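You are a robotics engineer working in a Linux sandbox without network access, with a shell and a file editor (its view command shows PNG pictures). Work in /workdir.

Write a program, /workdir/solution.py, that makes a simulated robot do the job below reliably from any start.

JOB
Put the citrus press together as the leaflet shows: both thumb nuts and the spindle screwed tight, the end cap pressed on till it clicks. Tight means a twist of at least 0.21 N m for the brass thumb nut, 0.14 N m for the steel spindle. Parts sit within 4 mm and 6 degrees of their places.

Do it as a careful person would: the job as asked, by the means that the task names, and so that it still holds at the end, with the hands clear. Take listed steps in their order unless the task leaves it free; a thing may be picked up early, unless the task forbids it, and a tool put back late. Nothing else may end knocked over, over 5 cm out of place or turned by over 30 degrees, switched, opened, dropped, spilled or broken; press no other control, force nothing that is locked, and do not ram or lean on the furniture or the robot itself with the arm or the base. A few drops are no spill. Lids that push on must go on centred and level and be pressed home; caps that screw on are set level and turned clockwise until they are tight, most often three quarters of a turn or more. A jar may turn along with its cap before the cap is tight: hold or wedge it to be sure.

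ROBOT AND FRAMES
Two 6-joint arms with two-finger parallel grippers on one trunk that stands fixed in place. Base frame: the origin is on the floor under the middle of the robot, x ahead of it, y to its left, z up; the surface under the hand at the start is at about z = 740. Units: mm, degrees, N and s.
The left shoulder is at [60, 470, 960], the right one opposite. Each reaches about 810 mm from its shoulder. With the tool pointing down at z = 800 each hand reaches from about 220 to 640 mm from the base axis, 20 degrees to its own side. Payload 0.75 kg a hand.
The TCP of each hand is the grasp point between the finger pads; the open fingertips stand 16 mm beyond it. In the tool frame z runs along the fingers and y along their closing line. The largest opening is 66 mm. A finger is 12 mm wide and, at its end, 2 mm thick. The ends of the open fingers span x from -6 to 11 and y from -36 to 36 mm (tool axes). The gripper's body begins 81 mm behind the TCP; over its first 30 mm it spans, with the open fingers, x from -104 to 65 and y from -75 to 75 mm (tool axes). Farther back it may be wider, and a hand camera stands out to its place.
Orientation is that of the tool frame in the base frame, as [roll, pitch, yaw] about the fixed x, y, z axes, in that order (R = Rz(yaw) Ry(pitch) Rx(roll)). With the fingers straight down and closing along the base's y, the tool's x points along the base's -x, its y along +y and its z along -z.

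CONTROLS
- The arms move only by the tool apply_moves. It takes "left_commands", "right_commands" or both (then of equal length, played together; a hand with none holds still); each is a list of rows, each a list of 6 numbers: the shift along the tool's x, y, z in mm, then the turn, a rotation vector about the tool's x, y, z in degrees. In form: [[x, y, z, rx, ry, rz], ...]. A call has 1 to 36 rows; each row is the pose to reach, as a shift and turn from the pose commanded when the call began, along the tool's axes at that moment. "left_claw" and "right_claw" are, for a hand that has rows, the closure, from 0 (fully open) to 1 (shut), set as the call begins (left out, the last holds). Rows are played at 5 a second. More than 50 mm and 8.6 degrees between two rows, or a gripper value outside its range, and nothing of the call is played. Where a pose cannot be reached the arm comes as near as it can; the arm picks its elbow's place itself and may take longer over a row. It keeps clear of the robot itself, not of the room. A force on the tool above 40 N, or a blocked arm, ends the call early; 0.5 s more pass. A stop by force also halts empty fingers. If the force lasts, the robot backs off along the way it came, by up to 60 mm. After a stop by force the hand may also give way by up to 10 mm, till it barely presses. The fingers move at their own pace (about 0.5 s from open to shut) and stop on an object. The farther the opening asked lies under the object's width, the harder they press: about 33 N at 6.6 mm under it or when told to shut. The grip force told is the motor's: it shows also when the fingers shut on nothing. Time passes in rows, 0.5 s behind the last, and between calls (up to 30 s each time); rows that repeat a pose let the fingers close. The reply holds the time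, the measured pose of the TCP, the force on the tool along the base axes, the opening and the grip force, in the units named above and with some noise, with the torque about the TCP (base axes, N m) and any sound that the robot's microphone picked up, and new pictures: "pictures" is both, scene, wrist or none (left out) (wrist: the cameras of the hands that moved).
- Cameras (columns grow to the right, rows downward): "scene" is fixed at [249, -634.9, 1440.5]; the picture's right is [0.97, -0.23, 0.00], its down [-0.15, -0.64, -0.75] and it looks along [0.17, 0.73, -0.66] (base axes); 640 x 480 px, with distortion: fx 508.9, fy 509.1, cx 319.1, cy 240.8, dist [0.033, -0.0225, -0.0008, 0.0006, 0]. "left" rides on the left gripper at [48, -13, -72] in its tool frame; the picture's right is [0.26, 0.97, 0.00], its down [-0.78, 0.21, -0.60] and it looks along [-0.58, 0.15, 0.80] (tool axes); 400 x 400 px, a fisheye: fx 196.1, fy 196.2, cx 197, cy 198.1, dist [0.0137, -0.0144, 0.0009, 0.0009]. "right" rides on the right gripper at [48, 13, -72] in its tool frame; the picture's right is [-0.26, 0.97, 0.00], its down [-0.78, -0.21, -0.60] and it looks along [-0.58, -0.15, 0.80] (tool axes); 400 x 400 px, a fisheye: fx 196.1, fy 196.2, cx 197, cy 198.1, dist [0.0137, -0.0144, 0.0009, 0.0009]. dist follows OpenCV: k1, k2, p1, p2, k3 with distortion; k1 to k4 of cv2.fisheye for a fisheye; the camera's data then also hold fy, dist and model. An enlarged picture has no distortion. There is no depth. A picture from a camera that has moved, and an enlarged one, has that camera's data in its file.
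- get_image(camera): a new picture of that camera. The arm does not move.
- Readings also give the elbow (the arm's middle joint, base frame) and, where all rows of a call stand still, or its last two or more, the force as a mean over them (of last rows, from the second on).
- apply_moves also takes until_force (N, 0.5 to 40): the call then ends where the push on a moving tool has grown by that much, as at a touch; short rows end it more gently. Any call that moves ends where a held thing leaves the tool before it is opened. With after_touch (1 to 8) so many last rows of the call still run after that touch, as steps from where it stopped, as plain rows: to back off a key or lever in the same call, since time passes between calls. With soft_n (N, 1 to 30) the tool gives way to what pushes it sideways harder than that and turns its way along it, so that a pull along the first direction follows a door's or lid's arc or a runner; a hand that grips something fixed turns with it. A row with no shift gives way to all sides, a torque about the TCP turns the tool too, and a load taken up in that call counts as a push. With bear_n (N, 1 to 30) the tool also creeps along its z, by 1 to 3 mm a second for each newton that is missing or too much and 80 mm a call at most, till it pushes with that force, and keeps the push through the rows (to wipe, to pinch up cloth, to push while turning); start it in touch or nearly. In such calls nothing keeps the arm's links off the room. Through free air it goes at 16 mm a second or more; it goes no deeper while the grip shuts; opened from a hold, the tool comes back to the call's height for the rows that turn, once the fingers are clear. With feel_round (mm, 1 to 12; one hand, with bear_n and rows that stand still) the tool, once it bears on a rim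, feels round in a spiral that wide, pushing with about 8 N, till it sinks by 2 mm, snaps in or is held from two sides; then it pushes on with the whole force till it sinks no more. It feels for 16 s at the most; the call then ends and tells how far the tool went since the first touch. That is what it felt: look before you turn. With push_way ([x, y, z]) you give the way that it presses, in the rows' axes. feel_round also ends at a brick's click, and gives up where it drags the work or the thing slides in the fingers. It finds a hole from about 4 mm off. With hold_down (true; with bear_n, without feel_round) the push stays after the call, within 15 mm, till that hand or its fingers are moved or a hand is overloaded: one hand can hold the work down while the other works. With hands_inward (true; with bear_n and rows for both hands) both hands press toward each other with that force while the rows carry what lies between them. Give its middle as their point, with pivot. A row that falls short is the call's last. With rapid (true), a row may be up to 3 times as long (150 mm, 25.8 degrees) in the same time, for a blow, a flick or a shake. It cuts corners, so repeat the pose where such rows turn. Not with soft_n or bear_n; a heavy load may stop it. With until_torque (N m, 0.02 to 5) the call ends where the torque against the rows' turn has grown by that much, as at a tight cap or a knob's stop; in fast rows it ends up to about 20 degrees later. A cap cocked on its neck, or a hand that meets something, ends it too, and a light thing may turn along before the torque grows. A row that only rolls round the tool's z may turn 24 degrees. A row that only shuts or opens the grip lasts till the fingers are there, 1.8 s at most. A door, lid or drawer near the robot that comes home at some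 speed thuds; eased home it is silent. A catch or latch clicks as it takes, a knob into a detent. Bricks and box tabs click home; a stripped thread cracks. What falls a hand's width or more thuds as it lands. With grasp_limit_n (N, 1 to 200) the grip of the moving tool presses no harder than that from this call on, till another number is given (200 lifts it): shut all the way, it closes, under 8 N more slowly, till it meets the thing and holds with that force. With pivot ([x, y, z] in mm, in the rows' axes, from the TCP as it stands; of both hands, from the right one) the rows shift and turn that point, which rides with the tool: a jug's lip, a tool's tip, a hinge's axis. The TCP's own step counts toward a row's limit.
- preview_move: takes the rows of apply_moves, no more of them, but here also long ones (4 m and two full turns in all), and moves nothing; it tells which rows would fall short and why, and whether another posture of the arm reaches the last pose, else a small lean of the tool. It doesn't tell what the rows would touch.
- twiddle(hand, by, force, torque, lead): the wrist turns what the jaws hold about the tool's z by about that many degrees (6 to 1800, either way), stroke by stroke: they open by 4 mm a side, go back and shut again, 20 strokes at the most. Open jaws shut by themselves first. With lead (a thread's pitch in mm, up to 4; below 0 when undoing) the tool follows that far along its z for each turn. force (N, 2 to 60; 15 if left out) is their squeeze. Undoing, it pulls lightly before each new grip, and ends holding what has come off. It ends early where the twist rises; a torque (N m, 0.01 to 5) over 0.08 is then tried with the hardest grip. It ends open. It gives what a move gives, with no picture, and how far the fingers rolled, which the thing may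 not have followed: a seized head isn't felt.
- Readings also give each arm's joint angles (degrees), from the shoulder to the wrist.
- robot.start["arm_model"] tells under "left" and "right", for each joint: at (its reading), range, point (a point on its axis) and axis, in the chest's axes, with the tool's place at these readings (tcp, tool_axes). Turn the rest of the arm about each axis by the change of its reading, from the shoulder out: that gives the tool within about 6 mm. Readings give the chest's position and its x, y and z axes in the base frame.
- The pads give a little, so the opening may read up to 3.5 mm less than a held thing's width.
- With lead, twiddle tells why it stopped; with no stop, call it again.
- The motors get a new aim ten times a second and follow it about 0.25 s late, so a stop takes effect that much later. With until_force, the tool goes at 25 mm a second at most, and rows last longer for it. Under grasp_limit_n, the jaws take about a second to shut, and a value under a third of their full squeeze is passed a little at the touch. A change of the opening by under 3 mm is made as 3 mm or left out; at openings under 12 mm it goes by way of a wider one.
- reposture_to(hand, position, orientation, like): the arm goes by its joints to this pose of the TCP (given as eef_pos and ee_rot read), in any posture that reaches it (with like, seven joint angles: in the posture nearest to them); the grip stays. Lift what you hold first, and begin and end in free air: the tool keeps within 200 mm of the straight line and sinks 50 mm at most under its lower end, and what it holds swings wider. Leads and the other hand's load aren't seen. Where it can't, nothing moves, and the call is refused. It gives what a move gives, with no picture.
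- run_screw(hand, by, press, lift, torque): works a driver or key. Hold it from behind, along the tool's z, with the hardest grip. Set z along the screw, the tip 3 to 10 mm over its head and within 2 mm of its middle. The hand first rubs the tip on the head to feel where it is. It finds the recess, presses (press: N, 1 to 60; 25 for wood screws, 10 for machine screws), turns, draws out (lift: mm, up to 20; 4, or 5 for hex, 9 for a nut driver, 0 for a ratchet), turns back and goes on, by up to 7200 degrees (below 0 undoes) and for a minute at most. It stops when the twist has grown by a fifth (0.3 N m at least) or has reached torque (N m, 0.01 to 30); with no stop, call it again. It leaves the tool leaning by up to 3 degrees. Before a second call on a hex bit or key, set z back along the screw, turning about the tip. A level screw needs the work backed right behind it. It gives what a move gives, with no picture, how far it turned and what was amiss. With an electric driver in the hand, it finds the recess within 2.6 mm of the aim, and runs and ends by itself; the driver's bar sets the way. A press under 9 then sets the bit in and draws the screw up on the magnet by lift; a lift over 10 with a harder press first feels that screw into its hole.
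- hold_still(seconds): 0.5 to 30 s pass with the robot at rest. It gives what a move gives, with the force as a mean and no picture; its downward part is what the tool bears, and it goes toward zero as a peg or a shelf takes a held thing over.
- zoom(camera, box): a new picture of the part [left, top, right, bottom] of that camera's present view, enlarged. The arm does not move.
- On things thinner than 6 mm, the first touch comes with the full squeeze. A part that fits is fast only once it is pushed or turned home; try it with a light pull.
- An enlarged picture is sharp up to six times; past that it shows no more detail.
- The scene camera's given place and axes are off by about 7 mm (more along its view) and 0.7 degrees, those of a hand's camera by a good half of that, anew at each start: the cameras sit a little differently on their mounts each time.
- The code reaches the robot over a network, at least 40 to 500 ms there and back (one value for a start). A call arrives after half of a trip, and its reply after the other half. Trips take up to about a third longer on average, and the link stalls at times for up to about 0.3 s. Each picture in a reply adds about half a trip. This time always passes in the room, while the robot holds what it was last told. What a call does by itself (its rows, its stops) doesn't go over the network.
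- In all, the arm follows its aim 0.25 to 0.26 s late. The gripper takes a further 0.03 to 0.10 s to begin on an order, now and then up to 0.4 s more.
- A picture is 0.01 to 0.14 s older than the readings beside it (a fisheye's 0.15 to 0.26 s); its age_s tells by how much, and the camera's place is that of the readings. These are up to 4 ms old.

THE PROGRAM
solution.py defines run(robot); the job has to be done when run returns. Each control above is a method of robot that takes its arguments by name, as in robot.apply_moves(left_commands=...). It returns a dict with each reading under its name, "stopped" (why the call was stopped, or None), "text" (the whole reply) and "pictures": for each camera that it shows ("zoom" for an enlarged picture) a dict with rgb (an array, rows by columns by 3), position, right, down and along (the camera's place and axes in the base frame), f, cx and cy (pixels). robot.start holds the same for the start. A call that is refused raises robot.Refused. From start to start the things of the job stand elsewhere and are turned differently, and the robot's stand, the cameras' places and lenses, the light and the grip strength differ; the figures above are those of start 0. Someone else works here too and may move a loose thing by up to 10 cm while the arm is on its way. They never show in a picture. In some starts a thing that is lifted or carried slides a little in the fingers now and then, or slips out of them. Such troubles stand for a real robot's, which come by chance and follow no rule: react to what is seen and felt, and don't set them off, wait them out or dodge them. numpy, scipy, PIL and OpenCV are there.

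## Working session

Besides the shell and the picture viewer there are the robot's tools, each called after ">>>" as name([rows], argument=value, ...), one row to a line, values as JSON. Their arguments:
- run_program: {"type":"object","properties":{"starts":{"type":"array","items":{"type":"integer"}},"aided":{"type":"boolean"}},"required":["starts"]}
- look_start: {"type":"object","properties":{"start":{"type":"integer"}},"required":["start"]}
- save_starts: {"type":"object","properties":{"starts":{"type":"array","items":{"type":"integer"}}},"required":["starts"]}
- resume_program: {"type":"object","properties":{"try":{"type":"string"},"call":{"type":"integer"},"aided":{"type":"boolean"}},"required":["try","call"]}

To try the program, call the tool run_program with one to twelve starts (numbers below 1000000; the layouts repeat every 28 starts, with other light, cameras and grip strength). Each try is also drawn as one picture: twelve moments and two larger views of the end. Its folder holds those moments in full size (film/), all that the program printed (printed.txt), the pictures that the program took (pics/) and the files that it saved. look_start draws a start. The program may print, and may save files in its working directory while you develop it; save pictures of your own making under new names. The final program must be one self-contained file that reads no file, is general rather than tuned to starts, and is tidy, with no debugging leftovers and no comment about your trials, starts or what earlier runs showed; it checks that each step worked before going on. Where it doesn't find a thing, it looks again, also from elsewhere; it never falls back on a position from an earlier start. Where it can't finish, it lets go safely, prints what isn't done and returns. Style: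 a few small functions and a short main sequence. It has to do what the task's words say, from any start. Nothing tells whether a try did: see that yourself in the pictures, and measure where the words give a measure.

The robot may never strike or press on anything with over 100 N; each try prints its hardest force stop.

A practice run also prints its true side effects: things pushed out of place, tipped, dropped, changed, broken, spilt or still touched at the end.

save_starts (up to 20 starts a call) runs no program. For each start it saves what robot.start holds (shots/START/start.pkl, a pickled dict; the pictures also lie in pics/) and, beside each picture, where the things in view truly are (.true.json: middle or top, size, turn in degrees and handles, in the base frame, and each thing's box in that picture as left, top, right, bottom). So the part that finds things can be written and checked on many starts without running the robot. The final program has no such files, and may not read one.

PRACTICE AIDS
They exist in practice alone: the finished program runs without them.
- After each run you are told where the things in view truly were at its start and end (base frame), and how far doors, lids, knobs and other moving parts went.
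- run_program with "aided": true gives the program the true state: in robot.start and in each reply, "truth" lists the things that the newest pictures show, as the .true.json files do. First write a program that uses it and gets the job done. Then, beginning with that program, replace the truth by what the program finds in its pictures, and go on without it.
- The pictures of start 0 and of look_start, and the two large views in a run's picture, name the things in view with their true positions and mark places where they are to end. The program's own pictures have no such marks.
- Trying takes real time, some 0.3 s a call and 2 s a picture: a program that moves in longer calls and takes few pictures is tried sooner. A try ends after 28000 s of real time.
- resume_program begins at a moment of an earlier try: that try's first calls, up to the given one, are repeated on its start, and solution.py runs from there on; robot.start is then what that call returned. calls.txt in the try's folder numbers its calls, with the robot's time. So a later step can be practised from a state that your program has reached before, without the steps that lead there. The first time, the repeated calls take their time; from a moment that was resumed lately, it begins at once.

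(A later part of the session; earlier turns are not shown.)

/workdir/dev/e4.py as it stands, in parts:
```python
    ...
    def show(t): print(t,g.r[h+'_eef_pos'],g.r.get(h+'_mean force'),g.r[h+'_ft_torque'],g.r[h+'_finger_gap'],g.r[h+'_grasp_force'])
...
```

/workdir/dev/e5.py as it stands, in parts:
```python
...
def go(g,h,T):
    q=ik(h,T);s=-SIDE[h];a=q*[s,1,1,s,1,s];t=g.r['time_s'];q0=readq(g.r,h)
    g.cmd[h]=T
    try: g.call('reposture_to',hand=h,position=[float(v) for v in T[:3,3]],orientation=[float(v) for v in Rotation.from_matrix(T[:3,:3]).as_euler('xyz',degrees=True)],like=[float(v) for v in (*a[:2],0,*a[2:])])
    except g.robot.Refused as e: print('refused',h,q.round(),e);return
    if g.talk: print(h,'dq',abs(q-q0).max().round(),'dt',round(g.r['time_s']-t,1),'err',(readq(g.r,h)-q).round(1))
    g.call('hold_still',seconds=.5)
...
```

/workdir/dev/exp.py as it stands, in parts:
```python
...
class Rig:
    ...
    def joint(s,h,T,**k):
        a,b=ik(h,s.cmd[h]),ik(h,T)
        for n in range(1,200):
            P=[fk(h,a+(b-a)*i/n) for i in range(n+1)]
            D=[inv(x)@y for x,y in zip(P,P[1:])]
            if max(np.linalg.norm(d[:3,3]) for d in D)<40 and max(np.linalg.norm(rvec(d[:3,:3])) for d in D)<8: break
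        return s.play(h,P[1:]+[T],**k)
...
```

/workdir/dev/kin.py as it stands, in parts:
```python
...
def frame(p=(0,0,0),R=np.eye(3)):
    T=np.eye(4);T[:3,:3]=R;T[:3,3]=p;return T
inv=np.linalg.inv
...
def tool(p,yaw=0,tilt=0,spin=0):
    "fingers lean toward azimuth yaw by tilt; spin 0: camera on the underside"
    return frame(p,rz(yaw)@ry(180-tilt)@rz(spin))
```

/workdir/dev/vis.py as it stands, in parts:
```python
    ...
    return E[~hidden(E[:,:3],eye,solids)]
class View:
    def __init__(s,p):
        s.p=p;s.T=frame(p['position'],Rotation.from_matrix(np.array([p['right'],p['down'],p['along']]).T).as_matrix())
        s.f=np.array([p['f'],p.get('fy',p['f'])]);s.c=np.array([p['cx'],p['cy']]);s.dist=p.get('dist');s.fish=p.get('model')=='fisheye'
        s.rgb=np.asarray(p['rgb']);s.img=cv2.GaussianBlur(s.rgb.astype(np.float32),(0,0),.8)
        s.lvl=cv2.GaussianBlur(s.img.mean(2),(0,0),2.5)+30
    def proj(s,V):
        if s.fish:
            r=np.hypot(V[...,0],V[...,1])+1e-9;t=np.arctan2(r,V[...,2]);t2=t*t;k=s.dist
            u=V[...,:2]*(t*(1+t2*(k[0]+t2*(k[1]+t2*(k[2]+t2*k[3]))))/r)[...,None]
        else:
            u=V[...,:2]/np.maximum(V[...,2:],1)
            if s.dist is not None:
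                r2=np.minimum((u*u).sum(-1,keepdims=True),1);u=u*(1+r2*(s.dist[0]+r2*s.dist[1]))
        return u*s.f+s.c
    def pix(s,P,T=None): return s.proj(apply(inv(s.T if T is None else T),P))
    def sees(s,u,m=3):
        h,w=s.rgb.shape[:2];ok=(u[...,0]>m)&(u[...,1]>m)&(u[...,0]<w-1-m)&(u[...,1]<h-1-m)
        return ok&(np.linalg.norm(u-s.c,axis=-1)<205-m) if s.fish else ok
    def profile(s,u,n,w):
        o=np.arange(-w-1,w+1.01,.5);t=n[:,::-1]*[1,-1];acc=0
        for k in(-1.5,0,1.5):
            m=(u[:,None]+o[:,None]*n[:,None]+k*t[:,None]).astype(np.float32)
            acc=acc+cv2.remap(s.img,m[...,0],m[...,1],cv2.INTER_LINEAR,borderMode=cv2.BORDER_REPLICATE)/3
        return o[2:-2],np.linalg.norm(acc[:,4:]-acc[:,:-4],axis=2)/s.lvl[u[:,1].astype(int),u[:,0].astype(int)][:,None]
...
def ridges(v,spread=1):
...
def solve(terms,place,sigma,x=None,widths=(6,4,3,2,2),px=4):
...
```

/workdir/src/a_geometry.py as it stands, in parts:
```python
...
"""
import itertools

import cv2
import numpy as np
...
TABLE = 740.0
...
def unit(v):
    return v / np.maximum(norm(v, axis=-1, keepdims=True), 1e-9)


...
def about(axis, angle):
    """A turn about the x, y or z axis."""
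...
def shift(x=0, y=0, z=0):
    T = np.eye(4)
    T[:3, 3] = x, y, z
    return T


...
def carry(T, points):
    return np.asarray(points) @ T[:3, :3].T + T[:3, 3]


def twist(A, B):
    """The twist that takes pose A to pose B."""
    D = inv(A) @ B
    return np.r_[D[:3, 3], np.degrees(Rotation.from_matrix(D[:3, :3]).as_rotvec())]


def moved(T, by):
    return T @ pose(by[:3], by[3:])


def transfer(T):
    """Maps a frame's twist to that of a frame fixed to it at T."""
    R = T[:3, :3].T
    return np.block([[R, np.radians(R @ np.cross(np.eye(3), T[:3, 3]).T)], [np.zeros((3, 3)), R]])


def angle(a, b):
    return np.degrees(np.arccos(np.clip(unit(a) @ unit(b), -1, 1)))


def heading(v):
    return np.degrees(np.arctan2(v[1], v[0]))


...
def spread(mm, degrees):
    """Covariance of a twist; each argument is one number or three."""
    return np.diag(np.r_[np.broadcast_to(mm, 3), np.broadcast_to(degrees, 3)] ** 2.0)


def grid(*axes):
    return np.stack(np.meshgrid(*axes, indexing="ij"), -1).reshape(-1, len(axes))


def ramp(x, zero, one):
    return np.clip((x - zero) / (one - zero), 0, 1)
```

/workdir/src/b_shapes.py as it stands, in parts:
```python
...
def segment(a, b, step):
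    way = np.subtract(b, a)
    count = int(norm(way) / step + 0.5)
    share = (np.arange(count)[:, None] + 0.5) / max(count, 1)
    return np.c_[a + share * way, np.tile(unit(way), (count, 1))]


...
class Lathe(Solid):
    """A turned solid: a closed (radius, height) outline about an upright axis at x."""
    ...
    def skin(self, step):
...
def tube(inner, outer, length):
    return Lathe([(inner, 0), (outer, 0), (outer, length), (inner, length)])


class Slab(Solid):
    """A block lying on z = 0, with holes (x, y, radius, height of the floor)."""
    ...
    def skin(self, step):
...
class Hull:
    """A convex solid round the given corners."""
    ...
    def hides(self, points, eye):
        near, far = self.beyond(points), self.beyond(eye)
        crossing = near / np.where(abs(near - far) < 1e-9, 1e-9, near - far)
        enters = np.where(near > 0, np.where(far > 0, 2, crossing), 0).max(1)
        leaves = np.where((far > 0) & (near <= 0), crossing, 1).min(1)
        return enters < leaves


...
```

View /workdir/v/a.png

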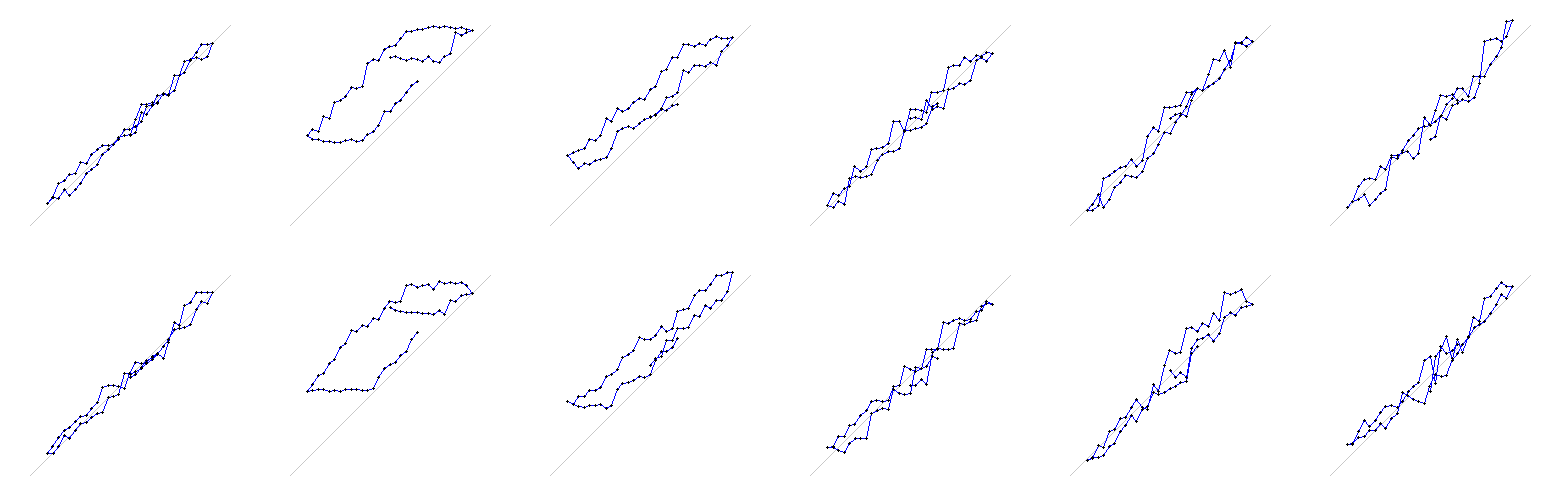

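```bash
cd /workdir/src; cat > c_parts.py <<'E'
# ---------------------------------------------------------------- the parts

COLUMN = 58.0  # from the base's middle to each column
TIP = 235.0  # height of the columns
RACK_HOLES = [(-60, y, 13, 5) for y in (-66, -22, 22, 66)] + [(45, 50, 22, 5), (45, -40, 7, 5)]


class Kind:
    """Shape and colour of a part. Its origin is the middle of its underside as assembled."""

    def __init__(self, name, colour, solids, count=1, symmetry=0):
        self.name, self.colour, self.solids, self.count = name, colour, solids, count
        self.symmetry = symmetry  # the turn after which it looks the same; 0 for a round part
        self.skin = np.vstack([solid.skin(5) for solid in solids])
        low, high = self.skin[:, :3].min(0), self.skin[:, :3].max(0)
        self.bounds = box(*np.c_[low, high])
        self.height, self.radius = high[2], norm(self.skin[:, :2], axis=1).max()

    def hides(self, points, eye):
        hidden = self.bounds.hides(points, eye)
        hidden[hidden] = np.any([solid.hides(points[hidden], eye) for solid in self.solids], 0)
        return hidden

    def edges(self, eye, step):
        rows = np.vstack([solid.edges(eye, step) for solid in self.solids])
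        return rows[~np.any([solid.hides(rows[:, :3], eye) for solid in self.solids], 0)]


def bar(width, height, hole, middle_hole=None):
    holes = [(-COLUMN, 0, hole, 0), (COLUMN, 0, hole, 0)]
    return Slab(152, width, height, holes + ([(0, 0, middle_hole, 0)] if middle_hole else []))


def column(x):
    return Lathe([(0, 20), (6, 20), (6, 206.5), (4, 206.5), (4, 234), (3, TIP), (0, TIP)], x)


BASE = Kind("base", "red", [Slab(170, 110, 20, [(0, 0, 29.8, 15)]), column(-COLUMN), column(COLUMN)], symmetry=180)
RACK = Kind("rack", "pine", [Slab(200, 200, 35, RACK_HOLES)], symmetry=360)
DISH = Kind("drip dish", "black", [Lathe([(0, 0), (29, 0), (29, 14), (25.4, 14), (25.4, 3), (0, 3)])])
BEAKER = Kind("beaker", "steel", [Lathe([(0, 0), (22.5, 0), (28, 60), (26.6, 60), (21.2, 2), (0, 2)])])
SLEEVE = Kind("sleeve", "black", [tube(6.6, 11, 85)], count=2)
BRACKET = Kind("bracket", "red", [bar(58, 8, 6.8, 22.2)], symmetry=180)
CONE = Kind("juice cone", "steel", [
    Lathe([(4, 0), (7, 0), (20, 19.5), (29, 19.5), (29, 29), (19.3, 29), (18.3, 28), (18.3, 21)])])
SIEVE = Kind("pip sieve", "brass", [
    Lathe([(0, 0), (17, 0), (17, 7), (27, 7), (27, 16), (15.6, 16), (15.6, 9), (0, 9)])])
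REAMER = Kind("reamer", "white", [
    Lathe([(0, 0), (14, 0), (14, 6), (18, 6), (18, 11), (16.5, 19), (13.5, 26), (9, 31.5), (3.5, 35), (0, 35)])])
SPRING = Kind("spring", "steel", [tube(8, 9.8, 55)], count=2)
PLATE = Kind("press plate", "steel", [
    bar(30, 8, 6.8), Lathe([(0, 0), (28, 0), (28, 4), (27, 10), (20, 16.5), (11, 21), (0, 22)])], symmetry=180)
BRIDGE = Kind("bridge", "red", [bar(30, 14, 4.5, 5.5)], symmetry=180)
NUT = Kind("thumb nut", "brass", [Lathe([(4.2, 0), (9, 0), (9, 5.5), (14.7, 5.5), (14.7, 15), (4.2, 15)])], count=2)
SPINDLE = Kind("spindle", "steel", [
    Lathe([(0, 0), (4.8, 0), (4.8, 27.5), (13, 27.5), (13, 43), (5, 43), (5, 67), (0, 67)])])
WHEEL = Kind("handwheel", "black", [tube(5.5, 27.4, 11.5)])
CAP = Kind("end cap", "red", [Lathe([(5, 0), (10, 0), (10, 13), (7, 17), (0, 17), (0, 12), (5, 12)])])
KINDS = [BASE, RACK, DISH, BEAKER, SLEEVE, BRACKET, CONE, SIEVE, REAMER, SPRING, PLATE, BRIDGE, NUT, SPINDLE, WHEEL, CAP]


E
cat > d_robot.py <<'E'
# ---------------------------------------------------------------- the robot's build
# Joints: waist, shoulder, elbow, forearm roll, wrist, hand roll.

SIDES = {"left": 1, "right": -1}
UPPER_ARM, ELBOW_BEND, FOREARM, HAND = 305.85, 11.23, 300.0, 199.7
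JOINT_RANGE = np.array([[-175, -104, 2, -175, -105, -175], [175, 70, 178, 175, 126, 175]])
JOINT_AXES = [2, 1, 1, 2, 1, 2]
OPEN = 66.0
FINGERTIP = 16.0
ARM_HULLS = {1: box((-35, 35), (-30, 30), (0, 320)), 2: box((-28, 28), (-38, 38), (-30, 300)),
             4: box((-25, 25), (-30, 30), (-20, 70))}
PLATFORM = box((-250, 200), (-620, 620), (780, 835))


def shoulder(side):
    return np.array([60.0, 470.0 * side, 960.0])


def links(side, q):
    """The frames of the six joints and of the tool."""
    frames = [shift(*shoulder(side)) @ about("z", q[0])]
    for length, axis, turn in ((0, "y", q[1] + ELBOW_BEND), (UPPER_ARM, "y", q[2] - ELBOW_BEND),
                               (FOREARM, "z", q[3]), (0, "y", q[4]), (0, "z", q[5]), (HAND, "z", 0)):
        frames.append(frames[-1] @ shift(z=length) @ about(axis, turn))
    return frames


def tool_at(side, q):
    return links(side, q)[-1]


def jacobian(side, q):
    """The tool's twist for a degree of each joint."""
    *frames, tool = links(side, q)
    return np.array([transfer(inv(F) @ tool)[:, 3 + axis] for F, axis in zip(frames, JOINT_AXES)]).T


def postures(side, T):
    """Both sets of joint angles, elbow up, that put the tool at T, or as near as the arm is long."""
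    wrist = T[:3, 3] - HAND * T[:3, 2] - shoulder(side)
    bend = np.arccos(np.clip((wrist @ wrist - UPPER_ARM ** 2 - FOREARM ** 2) / (2 * UPPER_ARM * FOREARM), -1, 1))
    raised = angle(wrist, UP) - np.degrees(np.arctan2(FOREARM * np.sin(bend), UPPER_ARM + FOREARM * np.cos(bend)))
    R = inv(about("z", heading(wrist)) @ about("y", raised + np.degrees(bend))) @ T
    q = np.array([heading(wrist), raised - ELBOW_BEND, np.degrees(bend) + ELBOW_BEND,
                  heading(R[:2, 2]), angle(R[:3, 2], UP), heading([-R[2, 0], R[2, 1]])])
    flipped = np.r_[q[:3], q[3] % 360 - 180, -q[4], q[5] % 360 - 180]
    return [q, flipped]


def finger(sign, gap):
    sections = (((-4, 8), (0, 2), FINGERTIP), ((-25, 30), (3, 22), -48), ((-16, 20), (3, 24), -82))
    return Hull([(x, sign * (gap / 2 + y), z) for xs, ys, z in sections for x in xs for y in ys])


def gripper(side, gap, built={}):
    """The hand as convex pieces in the tool's frame; the two fingers come first."""
    key = side, round(gap)
    if key not in built:
        built[key] = [finger(1, key[1]), finger(-1, key[1]),
                      box((-16, 20), (-75, 75), (-104, -81)), box((-32, 30), (-28, 28), (-165, -95)),
                      Hull(grid([-104, -111], [-25, 25], [-96, -128]).tolist() + grid([-62], [-25, 25], [-118]).tolist()
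                           + grid([-30], [-25, 25], [-125, -150]).tolist()),
                      box((20, 68), sorted((-side * 27, -side * 1)), (-92, -68))]
    return built[key]


E
cat > e_belief.py <<'E'
# ---------------------------------------------------------------- what is known

class Node:
    """A pose relative to a parent node, or to the room, whose error the belief tracks."""

    def __init__(self, local=np.eye(4), parent=None):
        self.local, self.parent = local, parent

    @property
    def pose(self):
        return self.parent.pose @ self.local if self.parent else self.local

    def slopes(self):
        """How the pose's twist follows from the errors of the nodes: {node: 6 x 6}."""
        return {**(chain(transfer(self.local), self.parent.slopes()) if self.parent else {}), self: np.eye(6)}

    def correct(self, by):
        self.local = moved(self.local, by)


class Thing(Node):
    def __init__(self, kind):
        super().__init__()
        self.kind = kind

    @property
    def middle(self):
        return carry(self.pose, self.kind.bounds.middle)


class JointErrors:
    def __init__(self):
        self.value = np.zeros(6)

    def correct(self, by):
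        self.value = self.value + by


class Stance(Node):
    """The true tool pose for one reading: the joints are off by a fixed amount and give under weight."""

    def __init__(self, arm, joints, read):
        super().__init__()
        self.arm, self.joints, self.read = arm, joints, read
        self.gap, self.weight = arm.gap, weight_on_joints(joints)

    @property
    def true_joints(self):
        return self.joints + self.arm.offsets.value + self.arm.give.value * self.weight

    @property
    def pose(self):
        side = self.arm.side
        return self.read @ inv(tool_at(side, self.joints)) @ tool_at(side, self.true_joints) @ self.local

    def slopes(self):
        J = jacobian(self.arm.side, self.true_joints)
        return {self.arm.offsets: J, self.arm.give: J * self.weight, self: np.eye(6)}


def weight_on_joints(q):
    """Roughly the torque of the arm's own weight on each joint, in N m."""
    frames = links(1, q)
    masses = ((1, 0.8, 200), (2, 0.75, 180), (4, 1.0, 70))
    return np.array([sum(9.81e-3 * kg * np.cross(carry(frames[k], (0, 0, z)) - F[:3, 3], -UP) @ F[:3, axis]
                         for k, kg, z in masses if k >= j) for j, (F, axis) in enumerate(zip(frames, JOINT_AXES))])


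def chain(matrix, slopes):
    return {node: matrix @ slope for node, slope in slopes.items()}


def relative(frame, node):
    """The pose of node as seen from frame, and its slopes."""
    T = inv(frame.pose) @ node.pose
    slopes = chain(-transfer(T), frame.slopes())
    for other, slope in node.slopes().items():
        slopes[other] = slopes.get(other, 0) + slope
    return T, slopes


class Belief:
    """An extended Kalman filter over nodes with six unknowns each."""

    def __init__(self):
        self.nodes, self.cov = [], np.zeros((0, 0))

    def rows(self, slopes):
        return np.hstack([slopes.get(node, np.zeros((6, 6))) for node in self.nodes] + [np.zeros((6, 0))])

    def doubt(self, slopes):
        J = self.rows(slopes)
        return J @ self.cov @ J.T

    def define(self, node, noise, slopes=None):
        """Gives node a new error: a blend of present errors, plus noise."""
        J = self.rows(slopes or {})
        cross = J @ self.cov
        self.cov = np.block([[self.cov, cross.T], [cross, cross @ J.T + noise]])
        self.nodes.append(node)
        if self.nodes.count(node) > 1:
            self.forget(node)
        return node

    def forget(self, node):
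        k = self.nodes.index(node)
        block = slice(6 * k, 6 * k + 6)
        self.cov = np.delete(np.delete(self.cov, block, 0), block, 1)
        del self.nodes[k]

    def attach(self, node, parent, noise):
        """Leaves node where it is, but lets it ride on parent from now on."""
        node.local, slopes = relative(parent, node)
        node.parent = parent
        self.define(node, noise, slopes)

    def measure(self, frame, node, seen, weight):
        """Takes in that node is at the pose seen from frame; weight is the inverse covariance."""
        total = np.zeros(len(self.cov))
        for _ in range(4):
            T, slopes = relative(frame, node)
            J = self.rows(slopes)
            gain = self.cov @ J.T @ np.linalg.solve(np.eye(6) + weight @ J @ self.cov @ J.T, weight)
            change = gain @ (twist(T, seen) + J @ total) - total
            total += change
            for each, by in zip(self.nodes, change.reshape(-1, 6)):
                each.correct(by)
            if abs(change).max() < 0.3:
                break
        self.cov = self.cov - gain @ J @ self.cov
        self.cov = (self.cov + self.cov.T) / 2


E
cat > f_pictures.py <<'E'
# ---------------------------------------------------------------- pictures

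def camera_pose(picture):
    axes = np.array([picture["right"], picture["down"], picture["along"]]).T
    return pose(picture["position"], np.degrees(Rotation.from_matrix(axes).as_rotvec()))


class Lens:
    def __init__(self, picture):
        self.focal = np.array([picture["f"], picture.get("fy", picture["f"])])
        self.centre = np.array([picture["cx"], picture["cy"]])
        self.size = np.array(np.shape(picture["rgb"])[1::-1])
        self.fisheye, self.bend = picture.get("model") == "fisheye", picture.get("dist", (0, 0))

    def project(self, points):
        across = np.hypot(points[..., 0], points[..., 1]) + 1e-9
        off = np.arctan2(across, points[..., 2]) if self.fisheye else across / np.maximum(points[..., 2], 1)
        square = np.minimum(off * off, 1.2)
        scale = off * (1 + square * (self.bend[0] + square * self.bend[1])) / across
        return points[..., :2] * scale[..., None] * self.focal + self.centre

    def shows(self, pixels, margin=3):
        inside = ((pixels > margin) & (pixels < self.size - 1 - margin)).all(-1)
        return inside & (norm(pixels - self.centre, axis=-1) < 205 - margin) if self.fisheye else inside

    def trace(self, T, edges):
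        """Pixels and normals of the edges of a part at T in the camera's frame."""
        pixels = self.project(carry(T, edges[:, :3]))
        along = unit(self.project(carry(T, edges[:, :3] + 0.2 * edges[:, 3:])) - pixels)
        return pixels, along[:, ::-1] * [1, -1]


class Camera:
    """A camera at one moment: its mount, on the stance of an arm or fixed in the room."""

    def __init__(self, mount, stance=None):
        self.mount, self.stance = mount, stance

    @property
    def pose(self):
        return self.stance.pose @ self.mount.local if self.stance else self.mount.local

    def slopes(self):
        carried = chain(transfer(self.mount.local), self.stance.slopes()) if self.stance else {}
        return {**carried, self.mount: np.eye(6)}


class View(Lens):
    """A picture, the camera that took it, and the pieces of the robot that were in its way."""

    def __init__(self, picture, camera, robot_pieces):
        super().__init__(picture)
        self.camera, self.robot_pieces = camera, robot_pieces
        self.image = cv2.GaussianBlur(np.float32(picture["rgb"]), (0, 0), 0.8)
        self.level = cv2.GaussianBlur(self.image.mean(2), (0, 0), 2.5) + 30
        self.ridges = self.ridge_maps()

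    def ridge_maps(self):
        """For eight directions, how much more of an edge lies at each pixel than round about."""
        gx, gy = (cv2.Sobel(self.image, cv2.CV_32F, *d) / (4 * self.level[..., None]) for d in ((1, 0), (0, 1)))
        xx, xy, yy = (gx * gx).sum(2), (gx * gy).sum(2), (gy * gy).sum(2)
        total, maps = xx + yy + 1e-6, []
        for a in np.arange(8, dtype=np.float32) * np.float32(np.pi / 8):
            share = (np.cos(a) ** 2 * xx + np.sin(2 * a) * xy + np.sin(a) ** 2 * yy) / total
            ridge = cv2.blur(cv2.dilate(total / (total + 0.02) * np.square(share * share), None), (3, 3))
            maps.append(np.int8(127 * (ridge - cv2.blur(ridge, (31, 31)))))
        return np.array(maps)

    def edginess(self, pixels, normals):
        direction = np.round(np.arctan2(normals[:, 1], normals[:, 0]) * 8 / np.pi).astype(int) % 8
        x, y = np.moveaxis(np.clip(pixels + 0.5, 0, self.size - 1).astype(int), -1, 0)
        return self.ridges[direction, y, x] / 127

    def snap(self, pixels, normals, reach):
        """How far along each normal the nearest strong edge lies, and how strong it is."""
        offsets = np.arange(-reach - 1, reach + 1.01, 0.5)
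        lines = pixels[:, None] + offsets[:, None] * normals[:, None]
        aside = normals[:, None, ::-1] * [1.5, -1.5]
        profile = sum(cv2.remap(self.image, np.float32(lines + k * aside), None, cv2.INTER_LINEAR,
                                borderMode=cv2.BORDER_REPLICATE) for k in (-1, 0, 1)) / 3
        x, y = pixels.astype(int).T
        rise = norm(profile[:, 4:] - profile[:, :-4], axis=2) / self.level[y, x, None]
        before, here, after, offsets = rise[:, :-2], rise[:, 1:-1], rise[:, 2:], offsets[3:-3]
        merit = ((here >= before) & (here > after)) * np.minimum(here, 0.6) * np.exp(-(offsets / reach) ** 2)
        best = np.arange(len(pixels)), merit.argmax(1)
        a, b, c, found = before[best], here[best], after[best], merit[best] > 0
        return offsets[best[1]] + found * 0.25 * (a - c) / np.minimum(a - 2 * b + c, -1e-6), found * ramp(b, 0.04, 0.24)

    def visible(self, points, others):
        """Which of these points of the room are neither behind the robot nor behind the other things."""
        eye, free = self.camera.pose[:3, 3], np.ones(len(points), bool)
        for T, shape in self.robot_pieces + [(thing.pose, thing.kind) for thing in others]:
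            back = inv(T)
            free[free] = ~shape.hides(carry(back, points[free]), carry(back, eye))
        return free

    def edges_of(self, kind, T, others, gap=4):
        """The edges that a part at T in the camera's frame shows, about gap pixels apart."""
        edges = kind.edges(inv(T)[:3, 3], max(0.4, gap * max(T[2, 3], 40) / self.focal[0]))
        edges = edges[self.shows(self.project(carry(T, edges[:, :3])))]
        return edges[self.visible(carry(self.camera.pose @ T, edges[:, :3]), others)]

    def pixel_slopes(self, T, points):
        """For each point of a part at T: its pixel's motion for the part's twist, 2 x 6."""
        steps = [self.project(carry(moved(T, step), points)) for step in np.eye(6) * 0.01]
        return (np.stack(steps, -1) - self.project(carry(T, points))[..., None]) * 100


def slide(view, edges, T, doubt):
    """The twist that moves the edges, within the doubt, to where the picture has most like them."""
    pixels, normals = view.trace(T, edges)
    J = view.pixel_slopes(T, edges[:, :3]).mean(0)
    scatter = J @ doubt @ J.T + np.eye(2)
    reach = min(int(3 * np.sqrt(scatter.diagonal().max())), 45)
    offsets = grid(*[np.arange(-reach, reach + 1, 1 + reach // 20)] * 2)
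    unlikely = ((offsets @ np.linalg.inv(scatter)) * offsets).sum(1)
    thin = slice(None, None, 1 + len(pixels) // 150)
    merit = view.edginess(pixels[thin] + offsets[:, None], normals[thin]).mean(1) - 0.005 * unlikely
    return doubt @ J.T @ np.linalg.solve(scatter, offsets[merit.argmax()])


def fit(view, kind, expected, doubt, others):
    """Fits a part's edges to the picture. Gives its pose in the camera's frame, the weight of
    that pose and the share of the edges that were found; or None where too little shows."""
    edges = view.edges_of(kind, expected, others)
    if len(edges) < 15:
        return None
    by, prior = slide(view, edges, expected, doubt), np.linalg.inv(doubt)
    for step, reach in enumerate((5, 4, 3, 2, 2)):
        T = moved(expected, by)
        edges = view.edges_of(kind, T, others) if step in (0, 3) else edges
        edges = edges[view.shows(view.project(carry(T, edges[:, :3])))]
        if len(edges) < 15:
            return None
        pixels, normals = view.trace(T, edges)
        misses, strength = view.snap(pixels, normals, reach)
        J, change = np.einsum("ni,nij->nj", normals, view.pixel_slopes(T, edges[:, :3])), np.zeros(6)
        for width in np.array([0.6, 0.4, 0.3, 0.3]) * reach:
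            weights = strength / (1 + ((misses - J @ change) / width) ** 2) ** 2
            weight = J.T @ (J * weights[:, None])
            change = np.linalg.solve(weight + prior, J.T @ (weights * misses) - prior @ by)
        by = by + change
    sight = unit(inv(T)[:3, 3])
    slack = spread(0.1, 0.1)
    slack[:3, :3] += (0.004 * norm(T[:3, 3])) ** 2 * np.outer(sight, sight)
    found = (strength * (abs(misses - J @ change) < 1)).mean()
    alone = np.linalg.solve(weight + 0.01 * prior, prior @ by)
    return moved(expected, by + alone), np.linalg.solve(np.eye(6) + weight @ slack, weight), found


E
```

```text
(no output)
```

```bash
cd /workdir/src; python3 - <<'E'
import re
s=open('e_belief.py').read()
a=s.index('class Stance');b=s.index('def chain')
s=s[:a]+'''class Stance(Node):
    """The true tool pose for one reading: the joints are off by a fixed amount and give under weight."""

    def __init__(self, arm, joints):
        super().__init__()
        self.arm, self.joints, self.weight = arm, joints, weight_on_joints(joints)

    @property
    def true_joints(self):
        return self.joints + self.arm.offsets.value + self.arm.give.value * self.weight

    @property
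    def pose(self):
        return tool_at(self.arm.side, self.true_joints) @ self.local

    def slopes(self):
        J = jacobian(self.arm.side, self.true_joints)
        return {self.arm.offsets: J, self.arm.give: J * self.weight, self: np.eye(6)}


'''+s[b:]
a=s.index('    def measure')
s=s[:a]+'''    def measure(self, frame, node, seen, weight, pull=0):
        """Takes in that node is at the pose seen from frame. weight is that pose's inverse
        covariance, pull the slope that the evidence still has there."""
        total = np.zeros(len(self.cov))
        for _ in range(4):
            T, slopes = relative(frame, node)
            J = self.rows(slopes)
            gain = self.cov @ J.T @ np.linalg.inv(np.eye(6) + weight @ J @ self.cov @ J.T)
            change = gain @ (weight @ (twist(T, seen) + J @ total) + pull) - total
            total += change
            for each, by in zip(self.nodes, change.reshape(-1, 6)):
                each.correct(by)
            if abs(change).max() < 0.3:
                break
        self.cov = self.cov - gain @ weight @ J @ self.cov
        self.cov = (self.cov + self.cov.T) / 2


'''
open('e_belief.py','w').write(s)
s=open('d_robot.py').read()
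s=s.replace('''def finger(''','''def weight_on_joints(q):
    """Roughly the torque of the arm's own weight on the shoulder and the elbow, in N m."""
    elbow, wrist, tool = (links(1, np.r_[0, q[1:]])[k][0, 3] - 60 for k in (2, 3, 6))
    beyond = 1.1 * wrist + 0.35 * tool
    return 9.81e-3 * np.array([0, beyond + 0.82 * elbow, beyond - 1.45 * elbow, 0, 0, 0])


def finger(''')
open('d_robot.py','w').write(s)

s=open('f_pictures.py').read()
a=s.index('class Lens');b=s.index('class Camera')
s=s[:a]+'''def whole_view_pixels(picture, points):
    """Where points in a camera's frame lie in its whole, distorted picture."""
    across = np.hypot(points[:, 0], points[:, 1]) + 1e-9
    off = np.minimum(np.arctan2(across, points[:, 2]), 1.3)
    off = off if picture.get("model") == "fisheye" else np.tan(off)
    off = off * (1 + picture["dist"][0] * off ** 2)
    return points[:, :2] * (picture["f"] * off / across)[:, None] + [picture["cx"], picture["cy"]]


'''+s[b:]
s=s.replace('''class View(Lens):
    """A picture, the camera that took it, and the pieces of the robot that were in its way."""

    def __init__(self, picture, camera, robot_pieces):
        super().__init__(picture)
        self.camera, self.robot_pieces = camera, robot_pieces
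''','''class View:
    """An enlarged picture, the camera that took it, and the pieces of the robot at that time."""

    def __init__(self, picture, camera, robot_pieces):
        self.camera, self.robot_pieces = camera, robot_pieces
        self.focal, self.centre = picture["f"], np.array([picture["cx"], picture["cy"]])
        self.size = np.array(np.shape(picture["rgb"])[1::-1])
''').replace('''    def ridge_maps(self):''','''    def project(self, points):
        return points[..., :2] / np.maximum(points[..., 2:], 1) * self.focal + self.centre

    def shows(self, pixels):
        return ((pixels > 3) & (pixels < self.size - 4)).all(-1)

    def trace(self, T, edges):
        """Pixels and normals of the edges of a part at T in the camera's frame."""
        pixels = self.project(carry(T, edges[:, :3]))
        along = unit(self.project(carry(T, edges[:, :3] + 0.2 * edges[:, 3:])) - pixels)
        return pixels, along[:, ::-1] * [1, -1]

    def ridge_maps(self):''').replace("self.focal[0]","self.focal")
a=s.index('    alone =')
s=s[:a]+'''    soften = np.linalg.inv(np.eye(6) + weight @ slack)
    return Sighting(moved(expected, by), soften @ weight, soften @ prior @ by, found, len(edges), np.sqrt(by @ prior @ by))


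'''
s=s.replace('''def slide(''','''Sighting = namedtuple("Sighting", "pose weight pull found count surprise")


def slide(''').replace('''Gives its pose in the camera's frame, the weight of
    that pose and the share of the edges that were found; or None where too little shows."""''','''Gives its pose in the camera's frame, with the
    share of its edges that were found; or None where too little of it shows."""''')
open('f_pictures.py','w').write(s)
s=open('a_geometry.py').read()
s=s.replace("import itertools\n","import itertools\nfrom collections import namedtuple\n")
open('a_geometry.py','w').write(s)
E
cat > g_arm.py <<'E'
# ---------------------------------------------------------------- the arms

STANCE_DOUBT = spread(0.7, 0.12)


def read_pose(reply, name):
    turn = Rotation.from_euler("xyz", reply[name + "_ee_rot"], degrees=True).as_rotvec()
    return pose(reply[name + "_eef_pos"], np.degrees(turn))


class Arm:
    """One arm. Its pose is where the tool truly is, as far as that is known."""

    def __init__(self, world, name):
        self.world, self.name, self.side = world, name, SIDES[name]
        belief, start = world.belief, world.robot.start
        self.signs = np.array([-self.side, 1, 1, -self.side, 1, -self.side])
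        self.offsets = belief.define(JointErrors(), spread(3, 3))
        self.give = belief.define(JointErrors(), spread((0, 0.08, 0.08), 0))
        self.given_mount = inv(read_pose(start, name)) @ camera_pose(start["pictures"][name])
        self.mount = belief.define(Node(self.given_mount), spread(3, 0.4))
        self.stances, self.held = [], None
        self.read(start)
        self.command = self.joints

    @property
    def pose(self):
        return self.stances[-1].pose

    @property
    def joints(self):
        return self.stances[-1].joints

    def slopes(self):
        return self.stances[-1].slopes()

    def read(self, reply):
        self.gap = reply[self.name + "_finger_gap"]
        self.stand(np.delete(reply[self.name + "_joint angles"], 2) * self.signs, read_pose(reply, self.name))

    def stand(self, joints, read):
        """Starts a new stance where the tool has moved. Its error is like the last one's if that is near."""
        J = jacobian(self.side, joints) * np.repeat([1, 3], 3)[:, None]
        miss = twist(tool_at(self.side, joints), read) * np.repeat([1, 3], 3)
        joints = joints + np.linalg.solve(J.T @ J + 0.5 * np.eye(6), J.T @ miss)
        change = abs(joints - self.joints).max() if self.stances else np.inf
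        if change > 0.02:
            kept, stance = np.exp(-change / 25), Stance(self, joints)
            slopes = {last: kept * np.eye(6) for last in self.stances[-1:]}
            for last in slopes:
                stance.correct(kept * twist(np.eye(4), last.local))
            self.stances.append(self.world.belief.define(stance, (1 - kept ** 2) * STANCE_DOUBT, slopes))
        if len(self.stances) > 12:
            self.world.belief.forget(self.stances.pop(0))

    def pieces(self, joints=None, gap=None):
        """The arm as (pose, hull) pairs, fingers first; as it stands, or at these true joint angles."""
        frames = links(self.side, self.stances[-1].true_joints if joints is None else joints)
        hand = gripper(self.side, self.gap if gap is None else gap)
        return [(frames[6], hull) for hull in hand] + [(frames[k], hull) for k, hull in ARM_HULLS.items()]

E
cat > i_world.py <<'E'

# ---------------------------------------------------------------- looking

class World:
    """The robot, the things on the table, and what is known of both."""

    def __init__(self, robot):
        self.robot, self.belief, self.things = robot, Belief(), []
        self.table = self.belief.define(Node(shift(z=TABLE)), spread((0, 0, 0.5), (0.03, 0.03, 0)))
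        self.scene = self.belief.define(Node(camera_pose(robot.start["pictures"]["scene"])), spread(9, 0.8))
        self.arms = {name: Arm(self, name) for name in SIDES}
        self.wood = {}

    def call(self, control, **arguments):
        reply = getattr(self.robot, control)(**arguments)
        for arm in self.arms.values():
            arm.read(reply)
        return reply

    def camera(self, name):
        arm = self.arms.get(name)
        return Camera(arm.mount, arm.stances[-1]) if arm else Camera(self.scene)

    def robot_pieces(self):
        return [piece for arm in self.arms.values() for piece in arm.pieces()] + [(np.eye(4), PLATFORM)]

    def zoom(self, name, points, margin=4):
        """A view of these points from that camera; None if they lie outside its picture."""
        whole = self.robot.start["pictures"][name]
        size = np.array(np.shape(whole["rgb"])[1::-1])
        pixels = whole_view_pixels(whole, carry(inv(self.camera(name).pose), points))
        low, high = np.clip(pixels.min(0) - margin, 0, size), np.clip(pixels.max(0) + margin, 0, size)
        if min(high - low) < 2 * margin:
            return None
        half = size * np.clip(max((high - low) / size), 1 / 6, 0.75) / 2
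        middle = np.clip((low + high) / 2, half, size - half)
        reply = self.robot.zoom(camera=name, box=[int(v) for v in (*(middle - half), *(middle + half))])
        return self.view(name, reply["pictures"]["zoom"])

    def view(self, name, picture):
        arm = self.arms.get(name)
        if arm:
            arm.stand(arm.joints, camera_pose(picture) @ inv(arm.given_mount))
        return View(picture, self.camera(name), self.robot_pieces())

    def settle(self, thing, T, mm=0.5, degrees=0.5, level=True):
        """Notes that a thing rests on the table at about T."""
        thing.parent, thing.local = self.table, inv(self.table.pose) @ T
        noise = spread((mm, mm, 0.1), (0.1, 0.1, degrees)) if level else spread(mm, degrees)
        turned = transfer(inv(shift(*thing.middle)) @ T)
        self.belief.define(thing, turned @ noise @ turned.T)

    def sight(self, view, thing, extra=spread(0.3, 0.3)):
        expected, slopes = relative(view.camera, thing)
        others = [other for other in self.things if other is not thing]
        return fit(view, thing.kind, expected, 2 * self.belief.doubt(slopes) + extra, others)

    def refine(self, view, thing, least=0.4):
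        """Corrects the belief by the thing's edges in this view. Tells whether they were found."""
        seen = self.sight(view, thing)
        if seen is None or seen.found < least or seen.surprise > 5:
            return False
        self.belief.measure(view.camera, thing, seen.pose, seen.weight, seen.pull)
        return True

E
cat > ../dev/lib.py <<'E'
import glob,pickle,time,sys,os
exec(''.join(open(f).read() for f in sorted(glob.glob('/workdir/src/[a-y]_*.py'))))
exec(open('/workdir/dev/show.py').read())
np.set_printoptions(precision=2,suppress=True,linewidth=200)
class Fake:
    def __init__(s,start): s.start=start
NAMES={'press base':BASE,'black drip dish':DISH,'juice beaker':BEAKER,'wide red bracket':BRACKET,'juice cone':CONE,'brass pip sieve':SIEVE,'ribbed reamer':REAMER,'black sleeve':SLEEVE,'return spring':SPRING,'domed press plate':PLATE,'narrow red bridge':BRIDGE,'black handwheel':WHEEL,'brass thumb nut':NUT,'steel spindle':SPINDLE}
def truth(s):
    import json
    T={}
    for c in ['scene','left','right']:
        for t in json.load(open(f'/workdir/shots/{s%28}/pics/000_{c}.true.json'))['things']: T[(t['name'],tuple(t['centre']))]=t
    return [(NAMES[t['name']],shift(*t['centre'][:2],t['foot_top_z'][0])@about('z',t['yaw'])) for t in T.values() if t['name'] in NAMES]
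E
cat > ../dev/show.py <<'E'
def overlay(view,things,scale=1,robot=False,others=None,col=(0,255,0),im=None):
    if im is None: im=cv2.resize(np.uint8(np.clip(view.image,0,255)),None,fx=scale,fy=scale,interpolation=cv2.INTER_CUBIC)
    C=inv(view.camera.pose)
    for t in things:
        E=view.edges_of(t.kind,C@t.pose,[o for o in (others or things) if o is not t],3)
        for a in view.project(carry(C@t.pose,E[:,:3])): im[int((a[1]+.5)*scale),int((a[0]+.5)*scale)]=col
    if robot:
        for T,h in view.robot_pieces:
            on=abs(h.beyond(h.corners))<.01
            for i,j in itertools.combinations(range(len(h.corners)),2):
                if (on[i]&on[j]).sum()>=2:
                    P=carry(C@T,segment(h.corners[i],h.corners[j],1.)[:,:3]);u=view.project(P[P[:,2]>5])
                    for a in u[view.shows(u)]: im[int((a[1]+.5)*scale),int((a[0]+.5)*scale)]=(0,255,255)
    return im
def sheet(ims,cols,out,cell=None):
    if cell: ims=[cv2.resize(i,None,fx=cell/max(i.shape[:2]),fy=cell/max(i.shape[:2]),interpolation=cv2.INTER_AREA) if max(i.shape[:2])!=cell else i for i in ims]
    h=max(i.shape[0] for i in ims);w=max(i.shape[1] for i in ims);R=(len(ims)+cols-1)//cols
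    S=np.zeros((h*R,w*cols,3),np.uint8)
    for k,i in enumerate(ims): S[k//cols*h:k//cols*h+i.shape[0],k%cols*w:k%cols*w+i.shape[1]]=i
    cv2.imwrite(out,S[...,::-1])
def label(im,text,y=16):
    cv2.putText(im,text,(4,y),0,.5,(0,0,0),3);cv2.putText(im,text,(4,y),0,.5,(255,255,255),1);return im
E
cd ..; cat > dev/u1.py <<'E'
exec(open('/workdir/dev/lib.py').read())
# check transfer/jacobian
q=np.array([-30,10,80,20,50,30.]);J=jacobian(1,q)
print(abs(J-np.array([twist(tool_at(1,q),tool_at(1,q+1e-3*e))*1e3 for e in np.eye(6)]).T).max(),postures(1,tool_at(1,q)),weight_on_joints(q))
S=int(sys.argv[1]);start,L=pickle.load(open(f'runs/008_start{S}/log.pkl','rb'))
w=World(Fake(start))
for k,T in truth(S):
    t=Thing(k);w.things.append(t);w.settle(t,T,.4,.4,level=not(k is CONE))
base=[t for t in w.things if t.kind is BASE][0]
ims=[];t0=time.time();seen=set()
def boot(v):
    best=None
    for a in range(-8,9,2):
        C=v.camera.pose;M=inv(C)@base.pose
        sight=unit(M[:3,3]);M=pose(turn=sight*a)@M
        X=transfer(M);D=X@spread(10,(4,4,1.5))@X.T
        for rep in range(2):
            s=fit(v,BASE,M,D,[])
            if s is None: break
            M=s.pose;D=X@spread(10,1)@X.T
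        if s and (best is None or s.found>best.found): best=s
    return best
for name,k,cmd,r in L:
    if name=='zoom':
        v=w.view(k['camera'],r['pictures']['zoom'])
        if k['camera'] not in seen:
            s=boot(v)
            if s is None or s.found<.5 or s.count<200: print('boot fail',k['camera'],s and (s.found,s.count));continue
            w.belief.measure(v.camera,base,s.pose,s.weight);seen.add(k['camera'])
        out=[]
        for t in sorted(w.things,key=lambda t:-t.kind.radius):
            s=w.sight(v,t)
            if s is not None: ok=w.refine(v,t);out.append('%s %.2f/%.1f%s'%(t.kind.name[-6:],s.found,s.surprise,'' if ok else '!'))
        print(k['camera'][0],' '.join(out));ims.append(overlay(v,w.things,robot=True))
    elif name!='get_image':
        for a in w.arms.values(): a.read(r)
print(time.time()-t0)
for a in w.arms.values(): print(a.offsets.value,a.give.value,twist(a.given_mount,a.mount.local),np.sqrt(w.belief.doubt({a.mount:np.eye(6)}).diagonal()))
pickle.dump(ims,open('/tmp/ims.pkl','wb'))
E
python3 dev/u1.py 8
```

```text
6.20538400615267e-05 [array([-30.,  10.,  80.,  20.,  50.,  30.]), array([ -30.,   10.,   80., -160.,  -50., -150.])] [0.   7.17 4.71 0.   0.   0.  ]
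boot fail scene (np.float32(0.08801308), 198)
s base 0.73/0.5  sieve 0.89/1.3 spring 0.60/1.5
s base 0.81/0.8 racket 0.97/1.0  plate 0.58/1.7 bridge 0.76/1.6 mb nut 0.74/1.5
s base 0.75/0.1 racket 0.98/1.2  plate 0.71/1.2 bridge 0.80/1.2 beaker 0.99/1.4 mb nut 0.85/0.4
s base 0.81/1.7 e cone 0.20/2.7! sleeve 0.87/1.0 sleeve 0.67/0.4 spring 0.69/0.9
s base 0.82/1.6 e cone 0.19/2.1! beaker 0.88/0.7 sleeve 0.99/1.1 sleeve 0.00/0.0! spring 0.69/0.3
s base 0.87/0.7 racket 0.98/0.5 p dish 0.88/0.8 beaker 0.87/0.2 sleeve 1.00/0.6 spring 0.71/0.2
s racket 0.98/1.0 p dish 0.87/0.2
s base 0.80/0.9 e cone 0.24/2.7! beaker 0.84/0.3  sieve 0.93/0.3 reamer 0.52/0.9 sleeve 0.98/0.7 sleeve 0.31/0.4! spring 0.59/0.7 spring 0.77/0.5
boot fail left None
boot fail left None
boot fail left None
boot fail left None
boot fail left None
boot fail left None
boot fail left None
boot fail left None
boot fail left None
boot fail left None
boot fail left None
boot fail left None
boot fail left None
boot fail left None
boot fail left None
boot fail left None
boot fail left None
boot fail left None
boot fail left None
boot fail right None
boot fail right None
boot fail right None
boot fail right None
boot fail right None
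boot fail right None
boot fail right None
boot fail right None
boot fail right None
boot fail right None
boot fail right None
boot fail right None
boot fail right None
boot fail right None
boot fail right None
boot fail right None
boot fail right None
boot fail right None
boot fail right None
7.857789993286133
[0. 0. 0. 0. 0. 0.] [0. 0. 0. 0. 0. 0.] [0. 0. 0. 0. 0. 0.] [3.  3.  3.  0.4 0.4 0.4]
[0. 0. 0. 0. 0. 0.] [0. 0. 0. 0. 0. 0.] [0. 0. 0. 0. 0. 0.] [3.  3.  3.  0.4 0.4 0.4]
```

```bash
cd /workdir; python3 - <<'E'
s=open('src/b_shapes.py').read()
s=s.replace("        return enters < leaves\n","        return (enters < leaves) & (far.max() > 3)\n")
open('src/b_shapes.py','w').write(s)
E
python3 dev/u1.py 8 | tail -42 | cut -c1-190
```

```text
s base 0.80/0.9 e cone 0.24/2.7! beaker 0.84/0.3  sieve 0.93/0.3 reamer 0.52/0.9 sleeve 0.98/0.7 sleeve 0.31/0.4! spring 0.59/0.7 spring 0.77/0.5
l base 0.82/0.4 racket 0.88/0.7  plate 0.62/1.0 bridge 0.91/1.2 e cone 0.27/0.3! beaker 0.68/0.8 dwheel 0.64/1.8  sieve 0.83/0.3 reamer 0.85/0.5 mb nut 0.78/0.6 sleeve 0.87/0.5 sleeve 0.27/0
l base 0.84/2.5 racket 0.78/0.8  plate 0.85/1.4 bridge 0.76/0.7 p dish 0.77/0.1 dwheel 0.71/0.9  sieve 0.88/0.1 mb nut 0.81/0.5 mb nut 0.76/0.1 spring 0.76/0.8
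l base 0.79/0.7 racket 0.73/0.5  plate 0.84/0.8 bridge 0.76/0.6 dwheel 0.70/0.5  sieve 0.90/0.2 mb nut 0.83/0.4 mb nut 0.83/0.1 spring 0.80/0.6
l racket 0.90/1.1  plate 0.66/1.2 bridge 0.88/1.3
l 
l base 0.71/0.8 racket 0.89/0.5 p dish 0.86/0.3
l racket 0.93/0.9 p dish 0.89/0.4
l 
l base 0.76/1.3  plate 0.91/1.4 beaker 0.56/0.4 dwheel 0.75/0.9  sieve 0.62/0.6 reamer 0.66/1.3 mb nut 0.70/0.2 sleeve 0.80/0.3 spring 0.60/0.8 spring 0.52/0.2
l base 0.71/0.6 dwheel 0.73/0.4  sieve 0.69/0.3 reamer 0.67/1.1 mb nut 0.63/0.3 sleeve 0.81/0.4 spring 0.67/0.8 spring 0.53/0.2
l base 0.67/0.7 racket 0.97/0.8 p dish 0.85/0.5 beaker 0.57/0.9 sleeve 1.00/0.4 spring 0.58/0.4
l racket 0.97/0.4  plate 0.70/0.7 p dish 0.71/0.2
l base 0.81/0.6 sleeve 0.99/0.3 spring 0.59/0.3
l base 0.78/0.2 beaker 0.68/0.4 sleeve 0.98/0.6 spring 0.84/0.7
l p dish 0.91/0.5
l base 0.73/2.5 e cone 0.30/0.4! beaker 0.66/0.7  sieve 0.54/0.6 mb nut 0.79/0.6 sleeve 0.95/0.6 sleeve 0.14/0.2! spring 0.73/0.9 spring 0.46/0.4
l base 0.74/1.6  plate 0.92/0.7 bridge 0.74/0.3 e cone 0.31/0.3! beaker 0.55/0.6 dwheel 0.95/0.2  sieve 0.57/0.2 reamer 0.66/1.0 mb nut 0.76/0.1 mb nut 0.78/0.3 sleeve 0.81/0.6 sleeve 0.44/0
l base 0.73/1.6  plate 0.72/0.7 e cone 0.45/0.2 beaker 0.63/0.3 dwheel 0.69/0.9  sieve 0.78/0.4 reamer 0.68/0.7 mb nut 0.80/0.4 sleeve 0.82/0.3 sleeve 0.49/0.2 spring 0.63/0.5 spring 0.53/0.
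l base 0.78/0.8 racket 0.74/0.5  plate 0.55/0.7 e cone 0.16/0.1! beaker 0.71/0.4 dwheel 0.69/1.3  sieve 0.89/0.9 reamer 0.68/0.6 mb nut 0.92/0.5 sleeve 0.87/0.2 sleeve 0.43/0.3 spring 0.62/0
r base 0.75/0.2 racket 0.98/0.4  plate 0.78/0.7 bridge 0.98/0.6 p dish 0.83/0.3 beaker 0.67/0.3 dwheel 0.94/2.3  sieve 0.65/1.5 mb nut 0.74/0.6 sleeve 0.93/0.6 spring 0.73/0.3 spring 0.61/0.
r base 0.65/2.6 racket 0.86/0.6  plate 0.74/0.6 bridge 0.80/0.3 e cone 0.45/0.4 dwheel 0.90/1.0  sieve 0.78/0.6 mb nut 0.74/0.3 spring 0.71/0.3
r reamer 0.54/1.1 sleeve 0.57/0.4
r base 0.86/1.0  sieve 0.76/0.9 reamer 0.46/0.4
r base 0.86/0.6 racket 0.97/0.1  plate 0.71/0.7 bridge 0.79/0.3 dwheel 0.88/0.6  sieve 0.76/0.2 mb nut 0.78/0.4 spring 0.63/0.6
r sleeve 0.70/1.6
r e cone 0.24/1.6! sleeve 0.67/1.5
r base 0.81/1.0
r base 0.77/1.4 racket 0.95/1.4  plate 0.74/0.2 bridge 0.98/0.2 beaker 0.55/0.1 dwheel 0.83/0.4  sieve 0.86/0.2 mb nut 0.69/0.2 mb nut 0.90/0.1 sleeve 0.68/0.2 spring 0.79/1.0 spring 0.50/0.
r base 0.99/0.4 e cone 0.28/0.4!  sieve 0.84/0.3 sleeve 0.79/0.4 spring 0.53/0.2
r base 0.88/1.0 mb nut 0.83/2.1 sleeve 0.90/0.5 spring 0.76/0.3
r base 0.81/1.0 racket 0.97/0.9  plate 0.75/0.6 bridge 0.97/0.5 beaker 0.48/0.3 dwheel 0.73/0.3 mb nut 0.72/0.4 mb nut 0.89/0.3 spring 0.83/1.0
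r base 0.99/0.2 e cone 0.21/1.0! spring 0.71/0.4
r base 0.82/0.6 beaker 0.86/0.5 sleeve 0.91/0.9 spring 0.66/0.5
r base 0.99/0.6 racket 0.99/0.7 beaker 0.72/1.2
r base 0.76/1.5 racket 0.99/0.4  plate 0.68/0.4 bridge 1.00/0.3 p dish 0.67/0.2 beaker 0.53/0.4 dwheel 0.96/0.3 mb nut 0.77/0.1 sleeve 0.93/0.4 spring 0.84/0.6 spring 0.59/0.5
r base 0.77/0.9 racket 0.88/0.6  plate 0.78/0.3 bridge 0.82/0.8 p dish 0.76/0.2 beaker 0.65/0.3 dwheel 0.92/0.1  sieve 0.66/0.4 mb nut 0.87/0.2 mb nut 0.47/0.2 sleeve 0.87/0.6 spring 0.66/0.
r base 0.79/1.0 racket 0.68/0.2  plate 0.71/0.9 bridge 0.98/0.5 p dish 0.78/0.1 beaker 0.92/0.4 dwheel 0.87/0.5 mb nut 0.95/0.1 mb nut 0.85/0.4 sleeve 0.90/0.1 spring 0.74/0.1 spring 0.59/0.
r base 0.78/0.5 racket 0.97/0.8  plate 0.70/0.9 bridge 0.85/0.8 p dish 0.72/0.1 beaker 0.71/0.3 dwheel 0.86/1.2  sieve 0.77/0.2 mb nut 0.93/0.6 mb nut 0.79/0.3 sleeve 0.96/0.4 spring 0.74/1.
17.11885929107666
[-2.29 -1.17  0.6   5.12 -1.96  0.97] [0.   0.09 0.03 0.   0.   0.  ] [ 2.62  1.99  0.82 -0.61  0.36  0.27] [0.52 0.45 0.5  0.06 0.24 0.32]
[-0.03 -0.77  0.2   0.41 -0.45 -0.85] [0.   0.06 0.01 0.   0.   0.  ] [ 2.17  3.71 -0.32  0.24  0.25  0.01] [0.52 0.44 0.51 0.06 0.24 0.32]
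```

```bash
cd /workdir; cat > /tmp/a.py <<'E'
exec(open('/workdir/dev/lib.py').read())
ims=pickle.load(open('/tmp/ims.pkl','rb'))
sheet([ims[i] for i in (0,1,7,8,12,13,14,19,20,23,24,25)],4,'v/a.png',400)
E
python3 /tmp/a.py
```

```text
(no output)
```

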